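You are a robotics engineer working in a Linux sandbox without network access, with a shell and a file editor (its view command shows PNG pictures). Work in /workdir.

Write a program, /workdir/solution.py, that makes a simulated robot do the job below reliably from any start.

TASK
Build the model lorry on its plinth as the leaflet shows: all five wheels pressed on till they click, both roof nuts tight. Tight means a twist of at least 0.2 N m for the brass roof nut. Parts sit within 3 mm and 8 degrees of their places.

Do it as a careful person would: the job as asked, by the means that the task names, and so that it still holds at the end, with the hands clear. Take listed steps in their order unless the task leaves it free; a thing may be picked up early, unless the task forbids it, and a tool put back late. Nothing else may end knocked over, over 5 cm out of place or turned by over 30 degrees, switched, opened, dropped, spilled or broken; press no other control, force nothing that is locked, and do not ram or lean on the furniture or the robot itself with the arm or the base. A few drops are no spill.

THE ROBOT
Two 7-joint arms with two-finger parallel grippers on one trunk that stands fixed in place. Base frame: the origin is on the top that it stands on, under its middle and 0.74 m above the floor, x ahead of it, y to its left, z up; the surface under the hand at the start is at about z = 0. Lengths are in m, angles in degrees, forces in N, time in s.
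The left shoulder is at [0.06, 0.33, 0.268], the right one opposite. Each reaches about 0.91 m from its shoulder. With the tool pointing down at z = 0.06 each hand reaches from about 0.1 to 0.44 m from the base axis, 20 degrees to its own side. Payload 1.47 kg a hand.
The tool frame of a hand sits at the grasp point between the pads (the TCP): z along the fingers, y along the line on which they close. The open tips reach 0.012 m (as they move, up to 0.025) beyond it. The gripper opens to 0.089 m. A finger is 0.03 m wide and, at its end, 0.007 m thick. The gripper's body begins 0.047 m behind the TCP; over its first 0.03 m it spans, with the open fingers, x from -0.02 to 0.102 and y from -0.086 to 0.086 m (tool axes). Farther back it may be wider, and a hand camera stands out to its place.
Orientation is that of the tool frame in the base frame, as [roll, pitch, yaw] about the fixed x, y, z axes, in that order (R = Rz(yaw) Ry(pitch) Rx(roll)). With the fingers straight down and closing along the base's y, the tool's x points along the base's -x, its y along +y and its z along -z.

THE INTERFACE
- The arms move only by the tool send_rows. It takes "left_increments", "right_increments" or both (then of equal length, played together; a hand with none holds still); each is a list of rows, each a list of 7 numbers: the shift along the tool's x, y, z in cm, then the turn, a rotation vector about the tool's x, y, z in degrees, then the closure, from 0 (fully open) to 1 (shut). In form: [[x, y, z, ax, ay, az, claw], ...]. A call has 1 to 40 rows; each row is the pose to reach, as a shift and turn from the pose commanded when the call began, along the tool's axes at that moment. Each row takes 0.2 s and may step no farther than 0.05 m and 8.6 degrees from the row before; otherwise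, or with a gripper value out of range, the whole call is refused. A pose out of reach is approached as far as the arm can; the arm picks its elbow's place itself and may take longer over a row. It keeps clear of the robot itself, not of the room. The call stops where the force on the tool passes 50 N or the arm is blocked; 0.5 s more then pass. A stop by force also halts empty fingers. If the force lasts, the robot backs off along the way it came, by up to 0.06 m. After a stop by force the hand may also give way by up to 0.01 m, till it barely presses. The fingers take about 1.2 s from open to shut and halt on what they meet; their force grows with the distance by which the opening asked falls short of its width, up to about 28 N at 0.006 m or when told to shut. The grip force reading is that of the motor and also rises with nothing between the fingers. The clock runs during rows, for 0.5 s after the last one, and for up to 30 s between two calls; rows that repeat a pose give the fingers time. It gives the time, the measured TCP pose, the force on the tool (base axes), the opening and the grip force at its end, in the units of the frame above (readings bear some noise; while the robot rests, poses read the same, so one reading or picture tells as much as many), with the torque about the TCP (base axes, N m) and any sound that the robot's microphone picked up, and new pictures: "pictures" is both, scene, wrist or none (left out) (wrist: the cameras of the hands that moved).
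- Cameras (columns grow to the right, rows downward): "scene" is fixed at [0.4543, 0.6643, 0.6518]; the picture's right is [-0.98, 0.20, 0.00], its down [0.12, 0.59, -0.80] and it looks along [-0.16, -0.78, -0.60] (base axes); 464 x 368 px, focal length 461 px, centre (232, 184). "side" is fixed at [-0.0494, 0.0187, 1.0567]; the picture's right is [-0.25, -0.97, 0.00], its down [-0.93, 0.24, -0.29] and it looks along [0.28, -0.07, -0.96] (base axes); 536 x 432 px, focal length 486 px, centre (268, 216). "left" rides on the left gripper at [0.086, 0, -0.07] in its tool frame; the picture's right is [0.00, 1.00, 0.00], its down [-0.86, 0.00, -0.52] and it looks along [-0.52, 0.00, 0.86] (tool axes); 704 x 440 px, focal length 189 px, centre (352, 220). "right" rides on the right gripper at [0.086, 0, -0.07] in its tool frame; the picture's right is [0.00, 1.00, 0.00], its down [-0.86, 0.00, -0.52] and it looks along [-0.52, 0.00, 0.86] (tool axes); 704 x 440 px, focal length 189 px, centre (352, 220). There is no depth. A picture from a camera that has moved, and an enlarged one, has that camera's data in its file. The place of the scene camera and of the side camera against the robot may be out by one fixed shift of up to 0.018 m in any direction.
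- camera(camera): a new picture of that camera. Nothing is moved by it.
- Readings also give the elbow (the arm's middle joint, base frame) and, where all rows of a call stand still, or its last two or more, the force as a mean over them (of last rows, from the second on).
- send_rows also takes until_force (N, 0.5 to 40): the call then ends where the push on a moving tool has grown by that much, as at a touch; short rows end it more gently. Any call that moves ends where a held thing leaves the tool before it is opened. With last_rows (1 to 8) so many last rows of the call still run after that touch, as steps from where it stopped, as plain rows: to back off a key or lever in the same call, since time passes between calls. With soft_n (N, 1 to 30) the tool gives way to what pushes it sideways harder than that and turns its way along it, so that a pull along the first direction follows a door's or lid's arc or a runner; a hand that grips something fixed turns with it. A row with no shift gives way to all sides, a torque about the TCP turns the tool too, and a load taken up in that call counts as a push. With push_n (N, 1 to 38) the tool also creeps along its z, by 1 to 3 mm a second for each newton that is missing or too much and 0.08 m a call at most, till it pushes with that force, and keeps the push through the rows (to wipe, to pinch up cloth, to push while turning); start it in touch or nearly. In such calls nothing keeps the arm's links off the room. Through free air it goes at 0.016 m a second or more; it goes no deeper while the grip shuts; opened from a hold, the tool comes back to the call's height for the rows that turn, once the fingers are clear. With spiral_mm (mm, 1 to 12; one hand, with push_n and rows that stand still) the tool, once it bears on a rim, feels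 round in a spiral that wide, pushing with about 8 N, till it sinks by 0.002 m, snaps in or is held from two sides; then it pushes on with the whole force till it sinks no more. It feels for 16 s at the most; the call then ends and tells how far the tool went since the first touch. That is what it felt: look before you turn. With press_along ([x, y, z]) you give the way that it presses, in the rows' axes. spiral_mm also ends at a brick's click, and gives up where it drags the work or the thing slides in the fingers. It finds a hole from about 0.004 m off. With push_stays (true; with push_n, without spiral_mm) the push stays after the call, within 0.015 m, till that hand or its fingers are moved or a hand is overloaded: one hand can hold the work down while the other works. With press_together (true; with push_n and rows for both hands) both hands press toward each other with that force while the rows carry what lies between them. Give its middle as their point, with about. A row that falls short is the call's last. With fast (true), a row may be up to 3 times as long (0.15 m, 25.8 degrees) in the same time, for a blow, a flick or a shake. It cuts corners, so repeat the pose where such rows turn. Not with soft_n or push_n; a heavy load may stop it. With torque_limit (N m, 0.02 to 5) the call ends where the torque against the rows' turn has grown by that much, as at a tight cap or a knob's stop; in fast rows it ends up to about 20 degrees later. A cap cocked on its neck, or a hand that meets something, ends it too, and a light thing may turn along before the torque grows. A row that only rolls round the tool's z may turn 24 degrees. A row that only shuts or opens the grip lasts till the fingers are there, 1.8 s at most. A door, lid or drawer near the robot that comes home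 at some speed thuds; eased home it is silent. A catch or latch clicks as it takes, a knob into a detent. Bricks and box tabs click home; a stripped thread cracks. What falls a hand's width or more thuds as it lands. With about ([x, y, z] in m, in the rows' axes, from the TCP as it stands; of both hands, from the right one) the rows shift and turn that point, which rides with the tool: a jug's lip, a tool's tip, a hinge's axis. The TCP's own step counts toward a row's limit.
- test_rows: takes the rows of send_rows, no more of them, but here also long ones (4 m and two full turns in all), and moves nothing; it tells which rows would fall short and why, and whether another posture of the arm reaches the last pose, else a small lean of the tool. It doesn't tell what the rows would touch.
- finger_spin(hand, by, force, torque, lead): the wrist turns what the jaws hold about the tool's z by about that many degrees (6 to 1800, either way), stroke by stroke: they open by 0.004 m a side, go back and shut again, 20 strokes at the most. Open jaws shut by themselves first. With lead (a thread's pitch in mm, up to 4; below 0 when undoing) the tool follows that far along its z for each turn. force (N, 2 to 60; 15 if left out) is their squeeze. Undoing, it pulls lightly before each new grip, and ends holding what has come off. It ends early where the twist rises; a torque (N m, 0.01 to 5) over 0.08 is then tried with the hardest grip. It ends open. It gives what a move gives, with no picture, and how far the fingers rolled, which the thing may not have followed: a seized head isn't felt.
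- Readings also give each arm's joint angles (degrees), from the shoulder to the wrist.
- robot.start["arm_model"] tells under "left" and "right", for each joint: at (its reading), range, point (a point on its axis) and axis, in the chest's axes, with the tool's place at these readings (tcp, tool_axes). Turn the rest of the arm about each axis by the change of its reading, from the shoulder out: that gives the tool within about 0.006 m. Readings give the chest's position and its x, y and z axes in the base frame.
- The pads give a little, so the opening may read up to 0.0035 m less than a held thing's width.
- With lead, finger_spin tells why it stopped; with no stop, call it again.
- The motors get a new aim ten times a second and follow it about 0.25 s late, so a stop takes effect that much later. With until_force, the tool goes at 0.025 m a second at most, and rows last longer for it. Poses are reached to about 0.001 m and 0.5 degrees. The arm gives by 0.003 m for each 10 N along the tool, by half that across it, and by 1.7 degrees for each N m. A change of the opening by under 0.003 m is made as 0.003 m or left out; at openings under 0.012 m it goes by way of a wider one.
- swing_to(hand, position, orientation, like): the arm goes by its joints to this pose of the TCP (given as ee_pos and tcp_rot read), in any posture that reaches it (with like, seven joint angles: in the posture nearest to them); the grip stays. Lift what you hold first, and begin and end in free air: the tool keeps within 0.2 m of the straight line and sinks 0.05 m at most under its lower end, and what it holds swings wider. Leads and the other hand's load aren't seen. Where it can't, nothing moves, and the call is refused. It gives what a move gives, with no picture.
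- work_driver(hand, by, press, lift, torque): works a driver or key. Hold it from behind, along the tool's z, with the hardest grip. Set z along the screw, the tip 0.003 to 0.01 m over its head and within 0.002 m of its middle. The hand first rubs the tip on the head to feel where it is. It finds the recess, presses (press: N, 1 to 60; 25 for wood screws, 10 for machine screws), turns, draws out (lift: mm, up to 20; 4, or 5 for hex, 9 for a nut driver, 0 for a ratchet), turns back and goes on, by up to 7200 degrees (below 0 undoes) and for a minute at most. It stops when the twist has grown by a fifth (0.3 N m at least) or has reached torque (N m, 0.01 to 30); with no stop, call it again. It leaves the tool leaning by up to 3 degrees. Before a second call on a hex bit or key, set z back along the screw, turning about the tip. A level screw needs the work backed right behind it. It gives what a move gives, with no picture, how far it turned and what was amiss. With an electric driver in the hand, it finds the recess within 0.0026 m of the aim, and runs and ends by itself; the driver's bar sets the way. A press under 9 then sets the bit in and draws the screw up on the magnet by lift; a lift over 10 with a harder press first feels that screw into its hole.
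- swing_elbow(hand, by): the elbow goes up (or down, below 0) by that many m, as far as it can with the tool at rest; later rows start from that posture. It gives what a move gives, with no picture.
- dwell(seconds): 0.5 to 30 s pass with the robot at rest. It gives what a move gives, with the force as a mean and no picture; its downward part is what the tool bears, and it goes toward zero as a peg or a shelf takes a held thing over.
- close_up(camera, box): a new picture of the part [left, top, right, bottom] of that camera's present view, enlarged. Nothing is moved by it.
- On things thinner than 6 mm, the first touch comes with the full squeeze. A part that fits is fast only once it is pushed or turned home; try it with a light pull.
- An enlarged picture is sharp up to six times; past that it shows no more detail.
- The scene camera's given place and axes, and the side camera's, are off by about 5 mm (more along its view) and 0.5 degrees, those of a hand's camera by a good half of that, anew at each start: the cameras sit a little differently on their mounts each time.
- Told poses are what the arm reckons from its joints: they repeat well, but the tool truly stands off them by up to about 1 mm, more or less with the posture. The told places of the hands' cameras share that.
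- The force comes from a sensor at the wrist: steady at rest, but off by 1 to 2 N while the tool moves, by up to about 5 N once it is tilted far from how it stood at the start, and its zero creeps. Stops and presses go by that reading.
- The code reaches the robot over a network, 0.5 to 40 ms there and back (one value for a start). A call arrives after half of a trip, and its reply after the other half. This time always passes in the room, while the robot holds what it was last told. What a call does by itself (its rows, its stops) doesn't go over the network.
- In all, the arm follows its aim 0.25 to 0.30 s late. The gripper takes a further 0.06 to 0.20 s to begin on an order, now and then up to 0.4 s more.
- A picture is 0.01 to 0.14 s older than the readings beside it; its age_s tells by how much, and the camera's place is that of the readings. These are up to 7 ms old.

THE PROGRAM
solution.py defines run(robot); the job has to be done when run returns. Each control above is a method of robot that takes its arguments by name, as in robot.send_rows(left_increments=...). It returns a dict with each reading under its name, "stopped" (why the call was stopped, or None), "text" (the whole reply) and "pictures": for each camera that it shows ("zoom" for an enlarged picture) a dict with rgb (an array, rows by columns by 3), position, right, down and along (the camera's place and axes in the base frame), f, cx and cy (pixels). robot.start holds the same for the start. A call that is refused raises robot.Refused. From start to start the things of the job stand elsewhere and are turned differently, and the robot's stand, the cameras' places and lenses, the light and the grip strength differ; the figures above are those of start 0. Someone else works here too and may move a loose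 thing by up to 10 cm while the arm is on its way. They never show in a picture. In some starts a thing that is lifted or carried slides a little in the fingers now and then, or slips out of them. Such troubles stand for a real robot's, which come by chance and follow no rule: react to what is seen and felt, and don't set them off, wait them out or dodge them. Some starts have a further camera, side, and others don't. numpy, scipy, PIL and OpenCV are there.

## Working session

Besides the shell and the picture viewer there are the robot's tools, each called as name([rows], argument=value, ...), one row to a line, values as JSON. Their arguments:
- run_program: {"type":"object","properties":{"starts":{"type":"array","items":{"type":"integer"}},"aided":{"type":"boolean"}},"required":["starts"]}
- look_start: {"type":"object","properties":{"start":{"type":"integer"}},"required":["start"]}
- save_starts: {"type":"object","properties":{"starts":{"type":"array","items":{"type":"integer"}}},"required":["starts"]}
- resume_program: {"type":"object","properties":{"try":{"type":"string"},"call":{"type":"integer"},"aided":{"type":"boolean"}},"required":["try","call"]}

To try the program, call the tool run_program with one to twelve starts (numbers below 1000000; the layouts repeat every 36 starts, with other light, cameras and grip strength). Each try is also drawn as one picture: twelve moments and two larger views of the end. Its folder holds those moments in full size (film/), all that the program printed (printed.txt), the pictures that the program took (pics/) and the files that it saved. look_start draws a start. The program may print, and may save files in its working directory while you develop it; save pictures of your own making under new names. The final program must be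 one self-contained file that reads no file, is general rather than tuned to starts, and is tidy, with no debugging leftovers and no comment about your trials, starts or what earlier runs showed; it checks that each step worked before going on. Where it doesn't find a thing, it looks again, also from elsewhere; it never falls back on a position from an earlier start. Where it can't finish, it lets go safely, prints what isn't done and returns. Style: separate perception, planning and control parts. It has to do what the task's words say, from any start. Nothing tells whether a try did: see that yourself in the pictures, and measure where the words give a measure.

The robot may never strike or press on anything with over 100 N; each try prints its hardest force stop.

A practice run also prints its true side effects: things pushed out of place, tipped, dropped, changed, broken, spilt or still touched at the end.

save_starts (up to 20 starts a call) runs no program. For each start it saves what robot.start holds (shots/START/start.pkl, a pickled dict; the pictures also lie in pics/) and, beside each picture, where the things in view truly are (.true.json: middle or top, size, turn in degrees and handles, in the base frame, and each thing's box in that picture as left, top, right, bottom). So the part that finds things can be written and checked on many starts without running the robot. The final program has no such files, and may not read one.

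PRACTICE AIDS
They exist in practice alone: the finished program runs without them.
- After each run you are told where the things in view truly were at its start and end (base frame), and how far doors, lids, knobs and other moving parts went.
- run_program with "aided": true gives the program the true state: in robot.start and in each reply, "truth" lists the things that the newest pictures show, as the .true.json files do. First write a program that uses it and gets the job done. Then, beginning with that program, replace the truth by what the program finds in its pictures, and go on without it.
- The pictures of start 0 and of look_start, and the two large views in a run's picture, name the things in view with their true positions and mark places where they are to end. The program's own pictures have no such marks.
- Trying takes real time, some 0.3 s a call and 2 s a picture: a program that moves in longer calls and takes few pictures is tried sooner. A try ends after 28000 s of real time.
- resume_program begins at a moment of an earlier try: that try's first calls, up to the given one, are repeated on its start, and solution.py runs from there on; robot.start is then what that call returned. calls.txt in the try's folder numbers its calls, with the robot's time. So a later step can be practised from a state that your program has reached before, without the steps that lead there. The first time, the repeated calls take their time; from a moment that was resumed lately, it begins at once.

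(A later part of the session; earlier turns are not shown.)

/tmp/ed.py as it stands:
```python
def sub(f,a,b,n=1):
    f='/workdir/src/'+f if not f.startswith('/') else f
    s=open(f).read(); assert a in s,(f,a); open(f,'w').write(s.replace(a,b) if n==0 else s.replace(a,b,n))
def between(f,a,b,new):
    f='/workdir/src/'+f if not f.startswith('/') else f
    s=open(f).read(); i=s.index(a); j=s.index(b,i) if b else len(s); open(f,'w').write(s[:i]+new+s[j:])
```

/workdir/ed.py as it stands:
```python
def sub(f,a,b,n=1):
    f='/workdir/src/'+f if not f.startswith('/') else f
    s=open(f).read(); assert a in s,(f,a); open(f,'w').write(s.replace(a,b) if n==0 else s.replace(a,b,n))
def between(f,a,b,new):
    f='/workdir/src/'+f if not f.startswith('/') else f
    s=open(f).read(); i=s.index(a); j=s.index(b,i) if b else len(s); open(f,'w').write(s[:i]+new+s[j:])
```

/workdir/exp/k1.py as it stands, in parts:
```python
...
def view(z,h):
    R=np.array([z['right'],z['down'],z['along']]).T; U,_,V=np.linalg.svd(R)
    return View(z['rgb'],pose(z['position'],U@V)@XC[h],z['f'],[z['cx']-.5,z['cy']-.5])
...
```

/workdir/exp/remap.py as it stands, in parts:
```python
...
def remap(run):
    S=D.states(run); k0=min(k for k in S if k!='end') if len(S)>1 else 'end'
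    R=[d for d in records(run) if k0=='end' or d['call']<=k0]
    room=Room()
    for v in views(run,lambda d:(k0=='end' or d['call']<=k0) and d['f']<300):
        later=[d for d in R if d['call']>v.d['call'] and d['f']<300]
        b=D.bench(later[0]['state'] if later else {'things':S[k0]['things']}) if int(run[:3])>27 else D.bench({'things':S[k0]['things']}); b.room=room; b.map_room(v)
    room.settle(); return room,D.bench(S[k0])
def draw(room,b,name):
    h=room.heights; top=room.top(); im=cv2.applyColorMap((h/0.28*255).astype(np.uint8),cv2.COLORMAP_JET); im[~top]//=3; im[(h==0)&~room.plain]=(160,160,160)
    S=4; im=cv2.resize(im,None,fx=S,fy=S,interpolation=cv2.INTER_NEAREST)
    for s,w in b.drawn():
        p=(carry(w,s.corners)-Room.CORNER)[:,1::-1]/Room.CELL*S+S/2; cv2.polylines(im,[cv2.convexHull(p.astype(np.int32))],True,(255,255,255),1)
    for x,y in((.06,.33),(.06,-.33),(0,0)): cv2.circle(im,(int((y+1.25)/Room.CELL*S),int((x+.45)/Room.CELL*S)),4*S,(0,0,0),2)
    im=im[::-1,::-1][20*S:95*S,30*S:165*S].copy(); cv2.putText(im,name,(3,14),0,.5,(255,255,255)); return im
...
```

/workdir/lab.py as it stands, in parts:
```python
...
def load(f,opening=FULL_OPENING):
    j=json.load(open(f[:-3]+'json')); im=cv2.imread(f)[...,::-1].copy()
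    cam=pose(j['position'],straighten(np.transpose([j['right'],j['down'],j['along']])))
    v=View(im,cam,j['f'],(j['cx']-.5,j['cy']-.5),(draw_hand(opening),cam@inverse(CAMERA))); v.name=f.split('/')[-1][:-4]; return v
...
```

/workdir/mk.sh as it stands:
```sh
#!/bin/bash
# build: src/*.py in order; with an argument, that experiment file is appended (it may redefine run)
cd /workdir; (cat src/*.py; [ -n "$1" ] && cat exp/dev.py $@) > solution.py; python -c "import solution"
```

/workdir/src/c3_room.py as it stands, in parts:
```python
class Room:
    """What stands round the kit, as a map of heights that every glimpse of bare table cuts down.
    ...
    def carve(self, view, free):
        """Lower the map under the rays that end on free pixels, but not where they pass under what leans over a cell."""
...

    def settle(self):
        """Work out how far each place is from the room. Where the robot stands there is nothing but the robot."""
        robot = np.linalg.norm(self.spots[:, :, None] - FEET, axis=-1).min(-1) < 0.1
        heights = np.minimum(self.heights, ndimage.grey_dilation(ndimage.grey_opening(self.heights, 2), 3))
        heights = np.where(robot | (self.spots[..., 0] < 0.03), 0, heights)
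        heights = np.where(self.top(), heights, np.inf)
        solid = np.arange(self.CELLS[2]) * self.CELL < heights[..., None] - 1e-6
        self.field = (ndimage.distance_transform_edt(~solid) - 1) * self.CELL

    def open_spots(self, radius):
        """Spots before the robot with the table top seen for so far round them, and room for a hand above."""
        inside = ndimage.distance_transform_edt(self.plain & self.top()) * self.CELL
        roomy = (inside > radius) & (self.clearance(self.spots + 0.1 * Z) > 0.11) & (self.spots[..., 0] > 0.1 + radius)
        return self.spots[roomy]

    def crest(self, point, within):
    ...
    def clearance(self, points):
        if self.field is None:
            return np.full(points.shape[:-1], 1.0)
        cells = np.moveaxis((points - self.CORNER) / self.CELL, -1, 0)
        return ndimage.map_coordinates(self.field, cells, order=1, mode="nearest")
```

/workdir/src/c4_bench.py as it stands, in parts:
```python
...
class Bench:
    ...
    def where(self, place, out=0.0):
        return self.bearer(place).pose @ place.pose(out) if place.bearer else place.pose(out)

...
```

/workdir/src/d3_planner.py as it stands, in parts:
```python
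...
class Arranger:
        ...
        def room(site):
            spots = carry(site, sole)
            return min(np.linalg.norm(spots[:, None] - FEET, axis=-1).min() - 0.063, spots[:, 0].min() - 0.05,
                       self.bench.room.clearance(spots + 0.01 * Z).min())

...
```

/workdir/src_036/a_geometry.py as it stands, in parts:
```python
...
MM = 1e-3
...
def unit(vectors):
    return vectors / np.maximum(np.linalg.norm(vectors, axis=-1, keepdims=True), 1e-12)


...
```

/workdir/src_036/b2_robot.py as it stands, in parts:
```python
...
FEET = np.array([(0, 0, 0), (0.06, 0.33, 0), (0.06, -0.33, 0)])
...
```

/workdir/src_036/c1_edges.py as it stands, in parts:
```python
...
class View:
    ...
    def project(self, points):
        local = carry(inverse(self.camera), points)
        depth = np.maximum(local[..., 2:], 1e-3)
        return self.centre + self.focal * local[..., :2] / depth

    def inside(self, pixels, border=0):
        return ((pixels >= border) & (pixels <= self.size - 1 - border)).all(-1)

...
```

View /workdir/v/m.png

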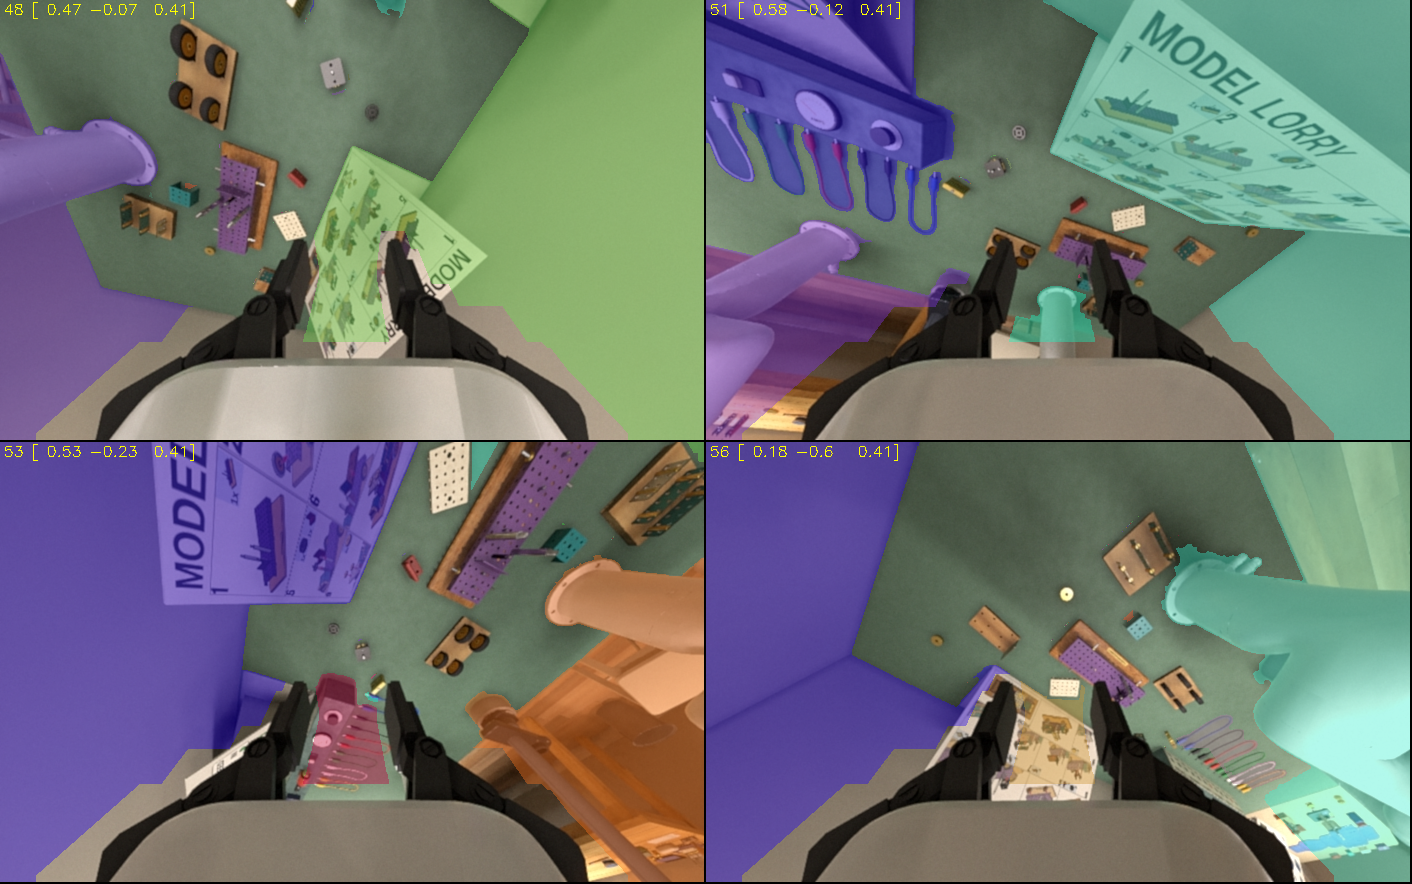

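```bash
cd /workdir && pkill -f exp.feas; cat > /tmp/e.py <<'EOF'
import sys; sys.path.insert(0,'/workdir')
from ed import *
between('c3_room.py','    def carve(','    def clear(','''    def carve(self, view, free):
        """Lower the map under the rays that end on free pixels, but not where they pass under what leans over a cell.

        That shows as the patch at the cell's foot coming again higher up: before the table, or before the far wall.
        """
        levels = np.arange(0, self.TALLEST, self.CELL)
        points = self.spots[:, :, None] + levels[:, None] * Z
        pixels, rays = np.rint(view.project(points)), unit(points - view.camera[:3, 3])
        seen = view.inside(pixels) & (rays[..., 2] < -0.4)
        columns, rows = np.moveaxis(pixels * seen[..., None], -1, 0).astype(int)
        patches, clear = ndimage.label(~free & ~view.fingers)[0][rows, columns] * seen, free[rows, columns] & seen

        def highest(chosen):
            return np.where(chosen, levels, -1).max(-1, keepdims=True)

        standing = (patches > 0) & ((patches == patches[..., :1]) | ~seen[..., :1])
        clear &= levels > highest(standing & ((levels < highest(clear)) | (rays[..., 0] > 0)))
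        self.heights = np.minimum(self.heights, np.where(clear, levels, self.TALLEST).min(-1))
        self.plain |= (seen & ndimage.binary_erosion(free, iterations=4)[rows, columns])[..., 0]

''')
EOF
python /tmp/e.py && ./mk.sh exp/j0.py && OMP_NUM_THREADS=1 timeout 500 python -m exp.remap 036_start{5,10,11,22,37,38,43,45,51,60,63,69} 033_start{2,9,12,15,23,24} 034_start{6,13,20} > /dev/null
```

```text
(no output)
```

View /workdir/v/m.png

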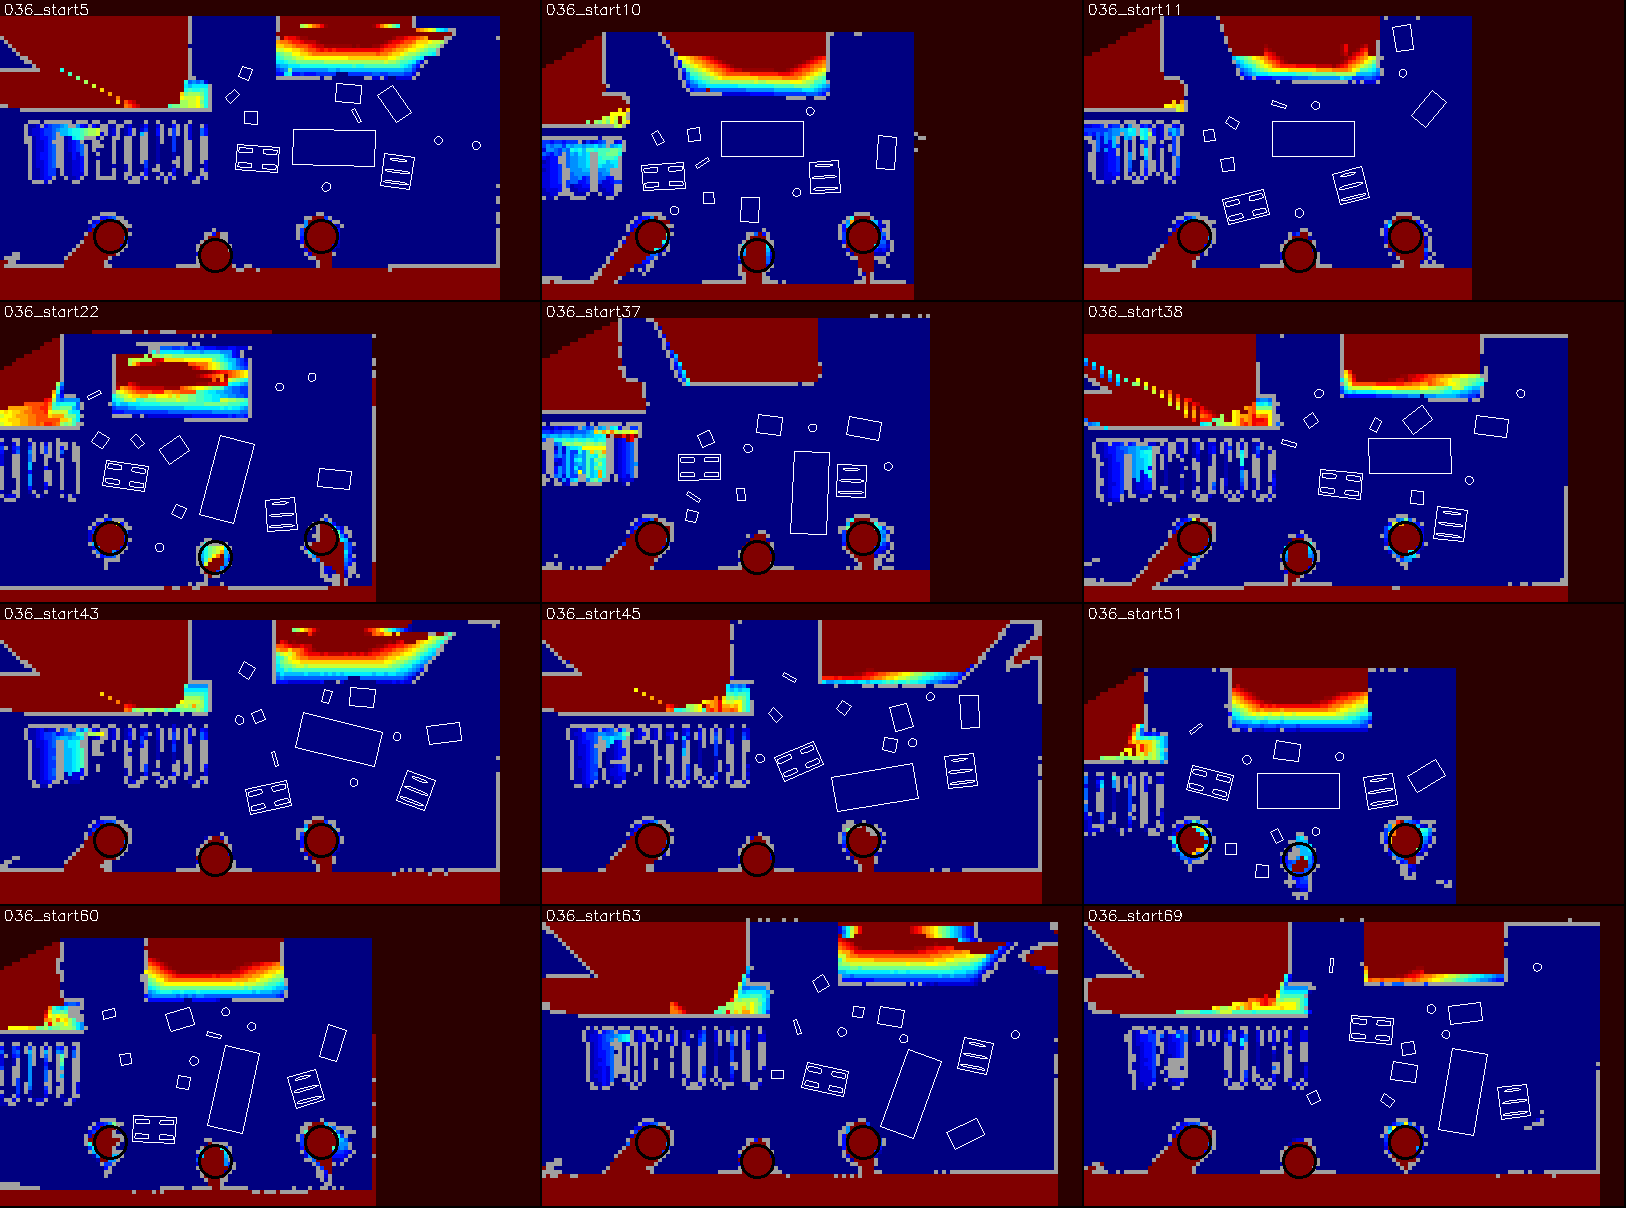

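```bash
cd /workdir && cat > exp/t.py <<'EOF'
from lab import *
for f in sorted(glob.glob('/tmp/room_*.pkl')):
    r=Room(); r.heights,r.plain=pickle.load(open(f,'rb')); r.settle()
    m=(r.heights>0)&r.top()&(r.spots[...,0]>.35); m=ndimage.binary_opening(m,np.ones((3,3))); lab,n=ndimage.label(m)
    best=None
    for k in range(1,n+1):
        P=r.spots[lab==k]; x0=P[:,0].min(); F=P[P[:,0]<x0+.03]
        if .38<np.ptp(F[:,1])<.5 and F[:,1].mean()<.2: best=(x0,F[:,1].min(),F[:,1].max())
    if not best: print(f,'?'); continue
    x0,y0,y1=best; y1=min(y1,y0+.43); s=np.linspace(0,1,12)
    side=lambda y: np.c_[x0+.005+.14*s,np.full(12,y),.264*s]
    top=np.c_[np.full(12,x0+.145),y0+(y1-y0)*s,np.full(12,.264)]
    print(f[10:-4],np.round(best,3),'right %.0f left %.0f top %.0f'%tuple(r.clearance(p).max()/MM for p in (side(y0),side(y1),top)))
EOF
OMP_NUM_THREADS=1 timeout 200 python -m exp.t
```

```text
033_start12 [ 0.55  -0.275  0.15 ] right 2 left 0 top 0
033_start15 [ 0.4   -0.212  0.2  ] right -5 left -7 top -12
033_start2 [ 0.5   -0.562 -0.15 ] right -12 left -12 top -12
033_start23 [ 0.538 -0.625 -0.2  ] right 6 left 4 top 4
033_start24 [ 0.5   -0.212  0.213] right 1 left -5 top 0
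033_start9 [ 0.55  -0.65  -0.212] right 2 left -12 top -12
034_start13 [ 0.538 -0.275  0.15 ] right 26 left 7 top 26
034_start20 [ 0.538 -0.362  0.062] right 3 left -5 top 0
034_start6 [ 0.55  -0.25   0.175] right -5 left -5 top -7
036_start10 [ 0.5   -0.212  0.213] right -12 left 3 top -12
036_start11 [ 0.538 -0.25   0.175] right 0 left 3 top -12
036_start22 [ 0.438 -0.1    0.312] right 60 left 0 top 60
036_start37 [ 0.55  -0.188  0.238] right -12 left -5 top -12
036_start38 [ 0.5   -0.562 -0.15 ] right -12 left -12 top -12
036_start43 [ 0.55  -0.638 -0.2  ] right 4 left -3 top -5
036_start45 [ 0.55  -0.65  -0.212] right 3 left -12 top -12
036_start5 [ 0.55  -0.638 -0.2  ] right 3 left -3 top -5
036_start51 [ 0.4   -0.225  0.2  ] right 2 left -5 top 0
036_start60 [ 0.5   -0.212  0.2  ] right 2 left -10 top 0
036_start63 [ 0.55  -0.7   -0.275] right 7 left 8 top 8
036_start69 [ 0.55  -0.638 -0.212] right -5 left -5 top -12
```

```bash
cd /workdir && cp src/c3_room.py /tmp/c3_component.py && cat > /tmp/e.py <<'EOF'
import sys; sys.path.insert(0,'/workdir')
from ed import *
between('c3_room.py','    def carve(','    def clear(','''    def carve(self, view, free):
        """Lower the map under every ray that ends on one of the free pixels."""
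        def ends_on(mask, level):
            points = self.spots + level * Z
            seen = cv2.remap(mask.astype(np.uint8), view.project(points).astype(np.float32), None, cv2.INTER_NEAREST)
            return (seen > 0) & (unit(points - view.camera[:3, 3])[..., 2] < -0.4)

        self.plain |= ends_on(ndimage.binary_erosion(free, iterations=4), 0)
        for level in np.arange(0, self.TALLEST, self.CELL):
            self.heights[ends_on(free, level) & (self.heights > level)] = level

''')
between('c3_room.py','    def settle(','    def open_spots(','''    def settle(self):
        """Work out how far each place is from the room.

        Where the robot stands there is nothing but the robot. Rays pass under the corners of things that lean back,
        so each thing is taken to keep its height out to its sides.
        """
        robot = np.linalg.norm(self.spots[:, :, None] - FEET, axis=-1).min(-1) < 0.1
        heights = np.minimum(self.heights, ndimage.grey_dilation(ndimage.grey_opening(self.heights, 2), 3))
        heights = np.where(robot | (self.spots[..., 0] < 0.03) | ~self.top(), 0, heights)
        for _ in range(9):
            heights = ndimage.grey_dilation(heights, (1, 3)) * (heights > 0)
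        solid = np.arange(self.CELLS[2]) * self.CELL < np.where(self.top(), heights, np.inf)[..., None] - 1e-6
        self.field = (ndimage.distance_transform_edt(~solid) - 1) * self.CELL

''')
sub('/workdir/exp/remap.py',"h=room.heights;","h=np.minimum((room.field<-.005).sum(2)*Room.CELL,.28);")
EOF
python /tmp/e.py && ./mk.sh exp/j0.py && OMP_NUM_THREADS=1 timeout 500 python -m exp.remap 036_start{5,10,11,22,37,38,43,45,51,60,63,69} 033_start{2,9,12,15,23,24} 034_start{6,13,20} > /dev/null; OMP_NUM_THREADS=1 timeout 200 python -m exp.t
```

```text
033_start12 [ 0.55  -0.275  0.15 ] right 0 left 0 top 0
033_start15 [ 0.4   -0.212  0.2  ] right -5 left -12 top -12
033_start2 [ 0.5   -0.562 -0.15 ] right -12 left -12 top -12
033_start23 [ 0.538 -0.625 -0.2  ] right 3 left -12 top -12
033_start24 [ 0.5   -0.212  0.213] right 0 left -12 top 0
033_start9 [ 0.55  -0.65  -0.212] right -0 left -12 top -12
034_start13 [ 0.538 -0.275  0.15 ] right -12 left 7 top -12
034_start20 [ 0.538 -0.362  0.062] right 0 left -5 top 0
034_start6 [ 0.55  -0.25   0.175] right -5 left -12 top -12
036_start10 [ 0.5   -0.212  0.213] right -12 left 3 top -12
036_start11 [ 0.538 -0.25   0.175] right 0 left 3 top -12
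036_start22 [ 0.438 -0.1    0.312] right 9 left 0 top 9
036_start37 [ 0.55  -0.188  0.238] right -12 left -5 top -12
036_start38 [ 0.5   -0.562 -0.15 ] right -12 left -12 top -12
036_start43 [ 0.55  -0.638 -0.2  ] right 3 left -12 top -5
036_start45 [ 0.55  -0.65  -0.212] right 3 left -12 top -12
036_start5 [ 0.55  -0.638 -0.2  ] right 3 left -5 top -10
036_start51 [ 0.4   -0.225  0.2  ] right 0 left -5 top 0
036_start60 [ 0.5   -0.212  0.2  ] right 0 left -12 top 0
036_start63 [ 0.55  -0.7   -0.275] right 3 left -5 top 3
036_start69 [ 0.55  -0.638 -0.212] right -5 left -5 top -12
```

View /workdir/v/m.png

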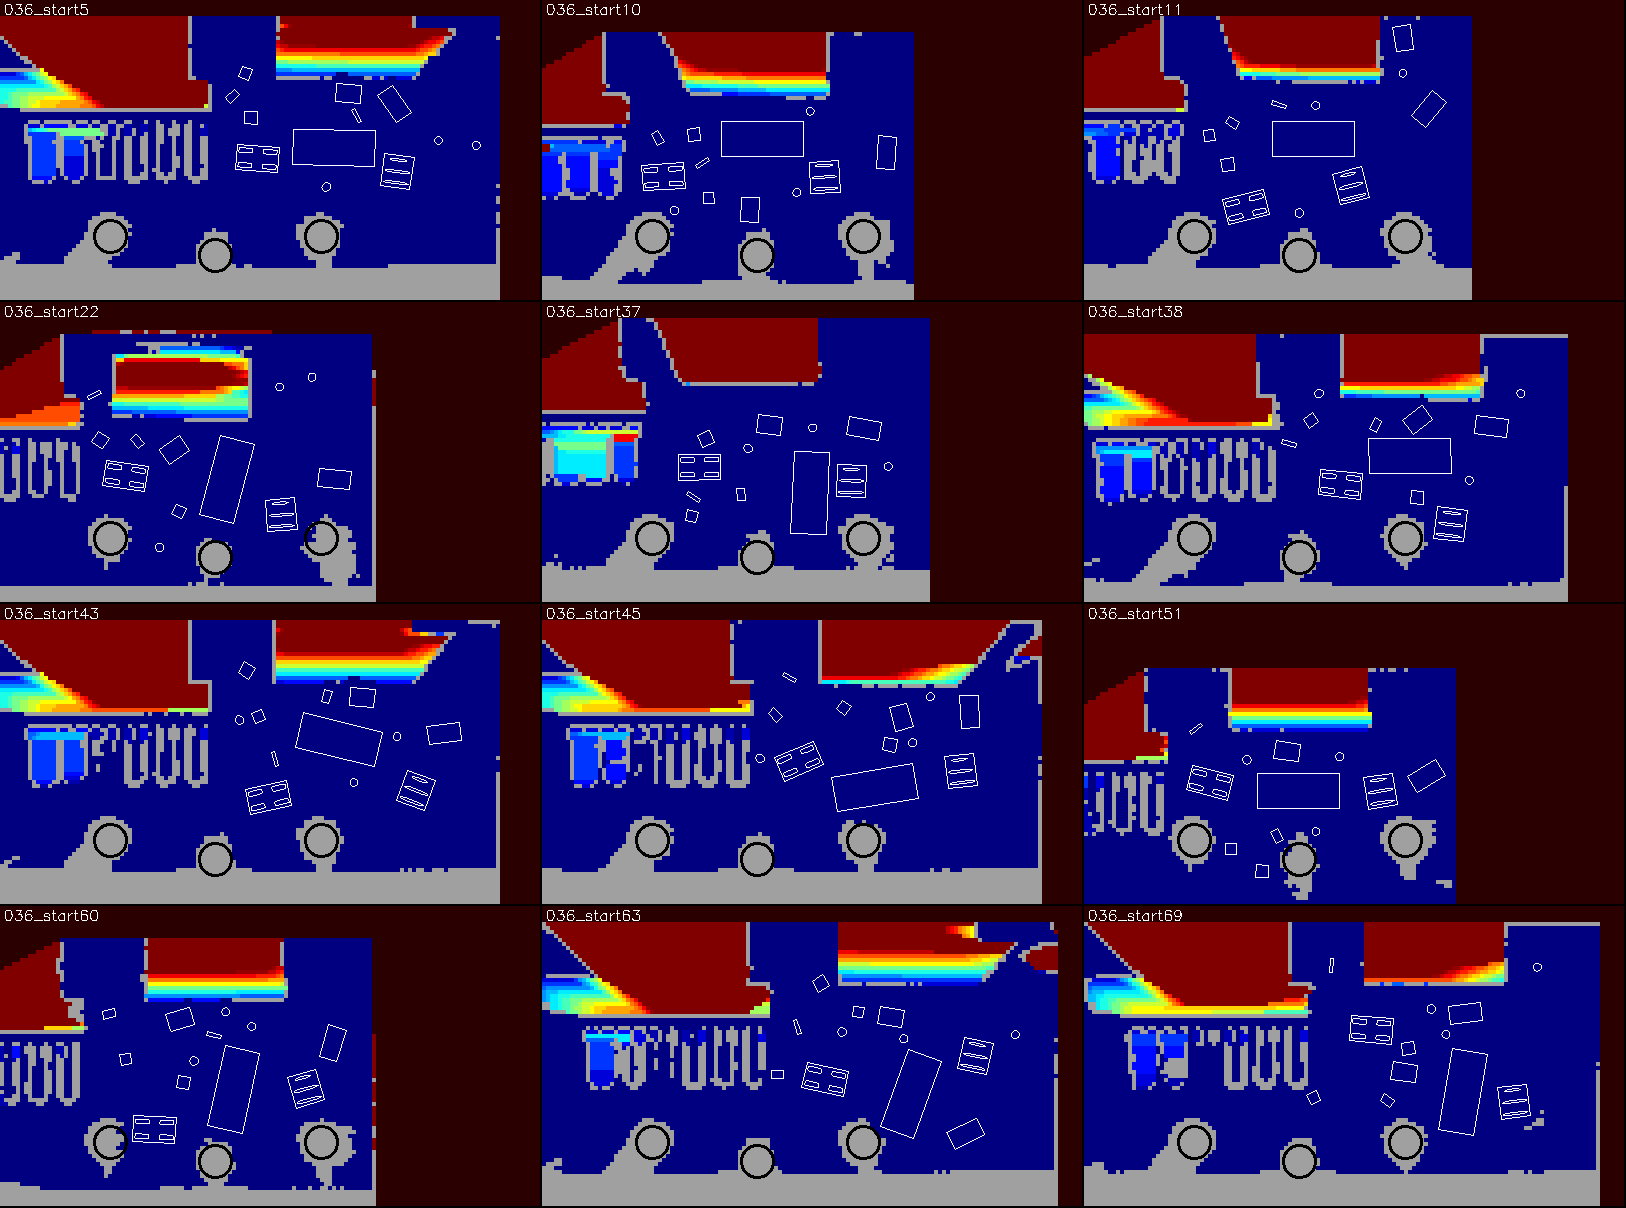

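```bash
cd /workdir && wc -l src/*.py solution.py && cat mk.sh
```

```text
   300 src/a_geometry.py
   140 src/b1_shapes.py
    56 src/b2_robot.py
   289 src/b3_kit.py
   243 src/c1_edges.py
    98 src/c2_search.py
    81 src/c3_room.py
   225 src/c4_bench.py
   103 src/d1_kinematics.py
   250 src/d2_reach.py
   378 src/d3_planner.py
   229 src/e1_arm.py
   119 src/f1_scout.py
   254 src/f2_fitter.py
   139 src/f3_builder.py
  3000 solution.py
  5904 total
#!/bin/bash
# build: src/*.py in order; with an argument, that experiment file is appended (it may redefine run)
cd /workdir; (cat src/*.py; [ -n "$1" ] && cat exp/dev.py $@) > solution.py; python -c "import solution"
```

```bash
cd /workdir && ./mk.sh exp/j0.py && (OMP_NUM_THREADS=1 timeout 400 python -m exp.feas 036_start45 036_start22 > /tmp/f1.txt 2>&1 &) ; OMP_NUM_THREADS=1 timeout 400 python -m exp.feas 036_start69 036_start51 > /tmp/f2.txt 2>&1; sleep 5; tail -30 /tmp/f1.txt /tmp/f2.txt; python -m pyflakes solution.py 2>&1 | head -20
```

```text
python3.13: No module named pyflakestail: option used in invalid context -- 3
```

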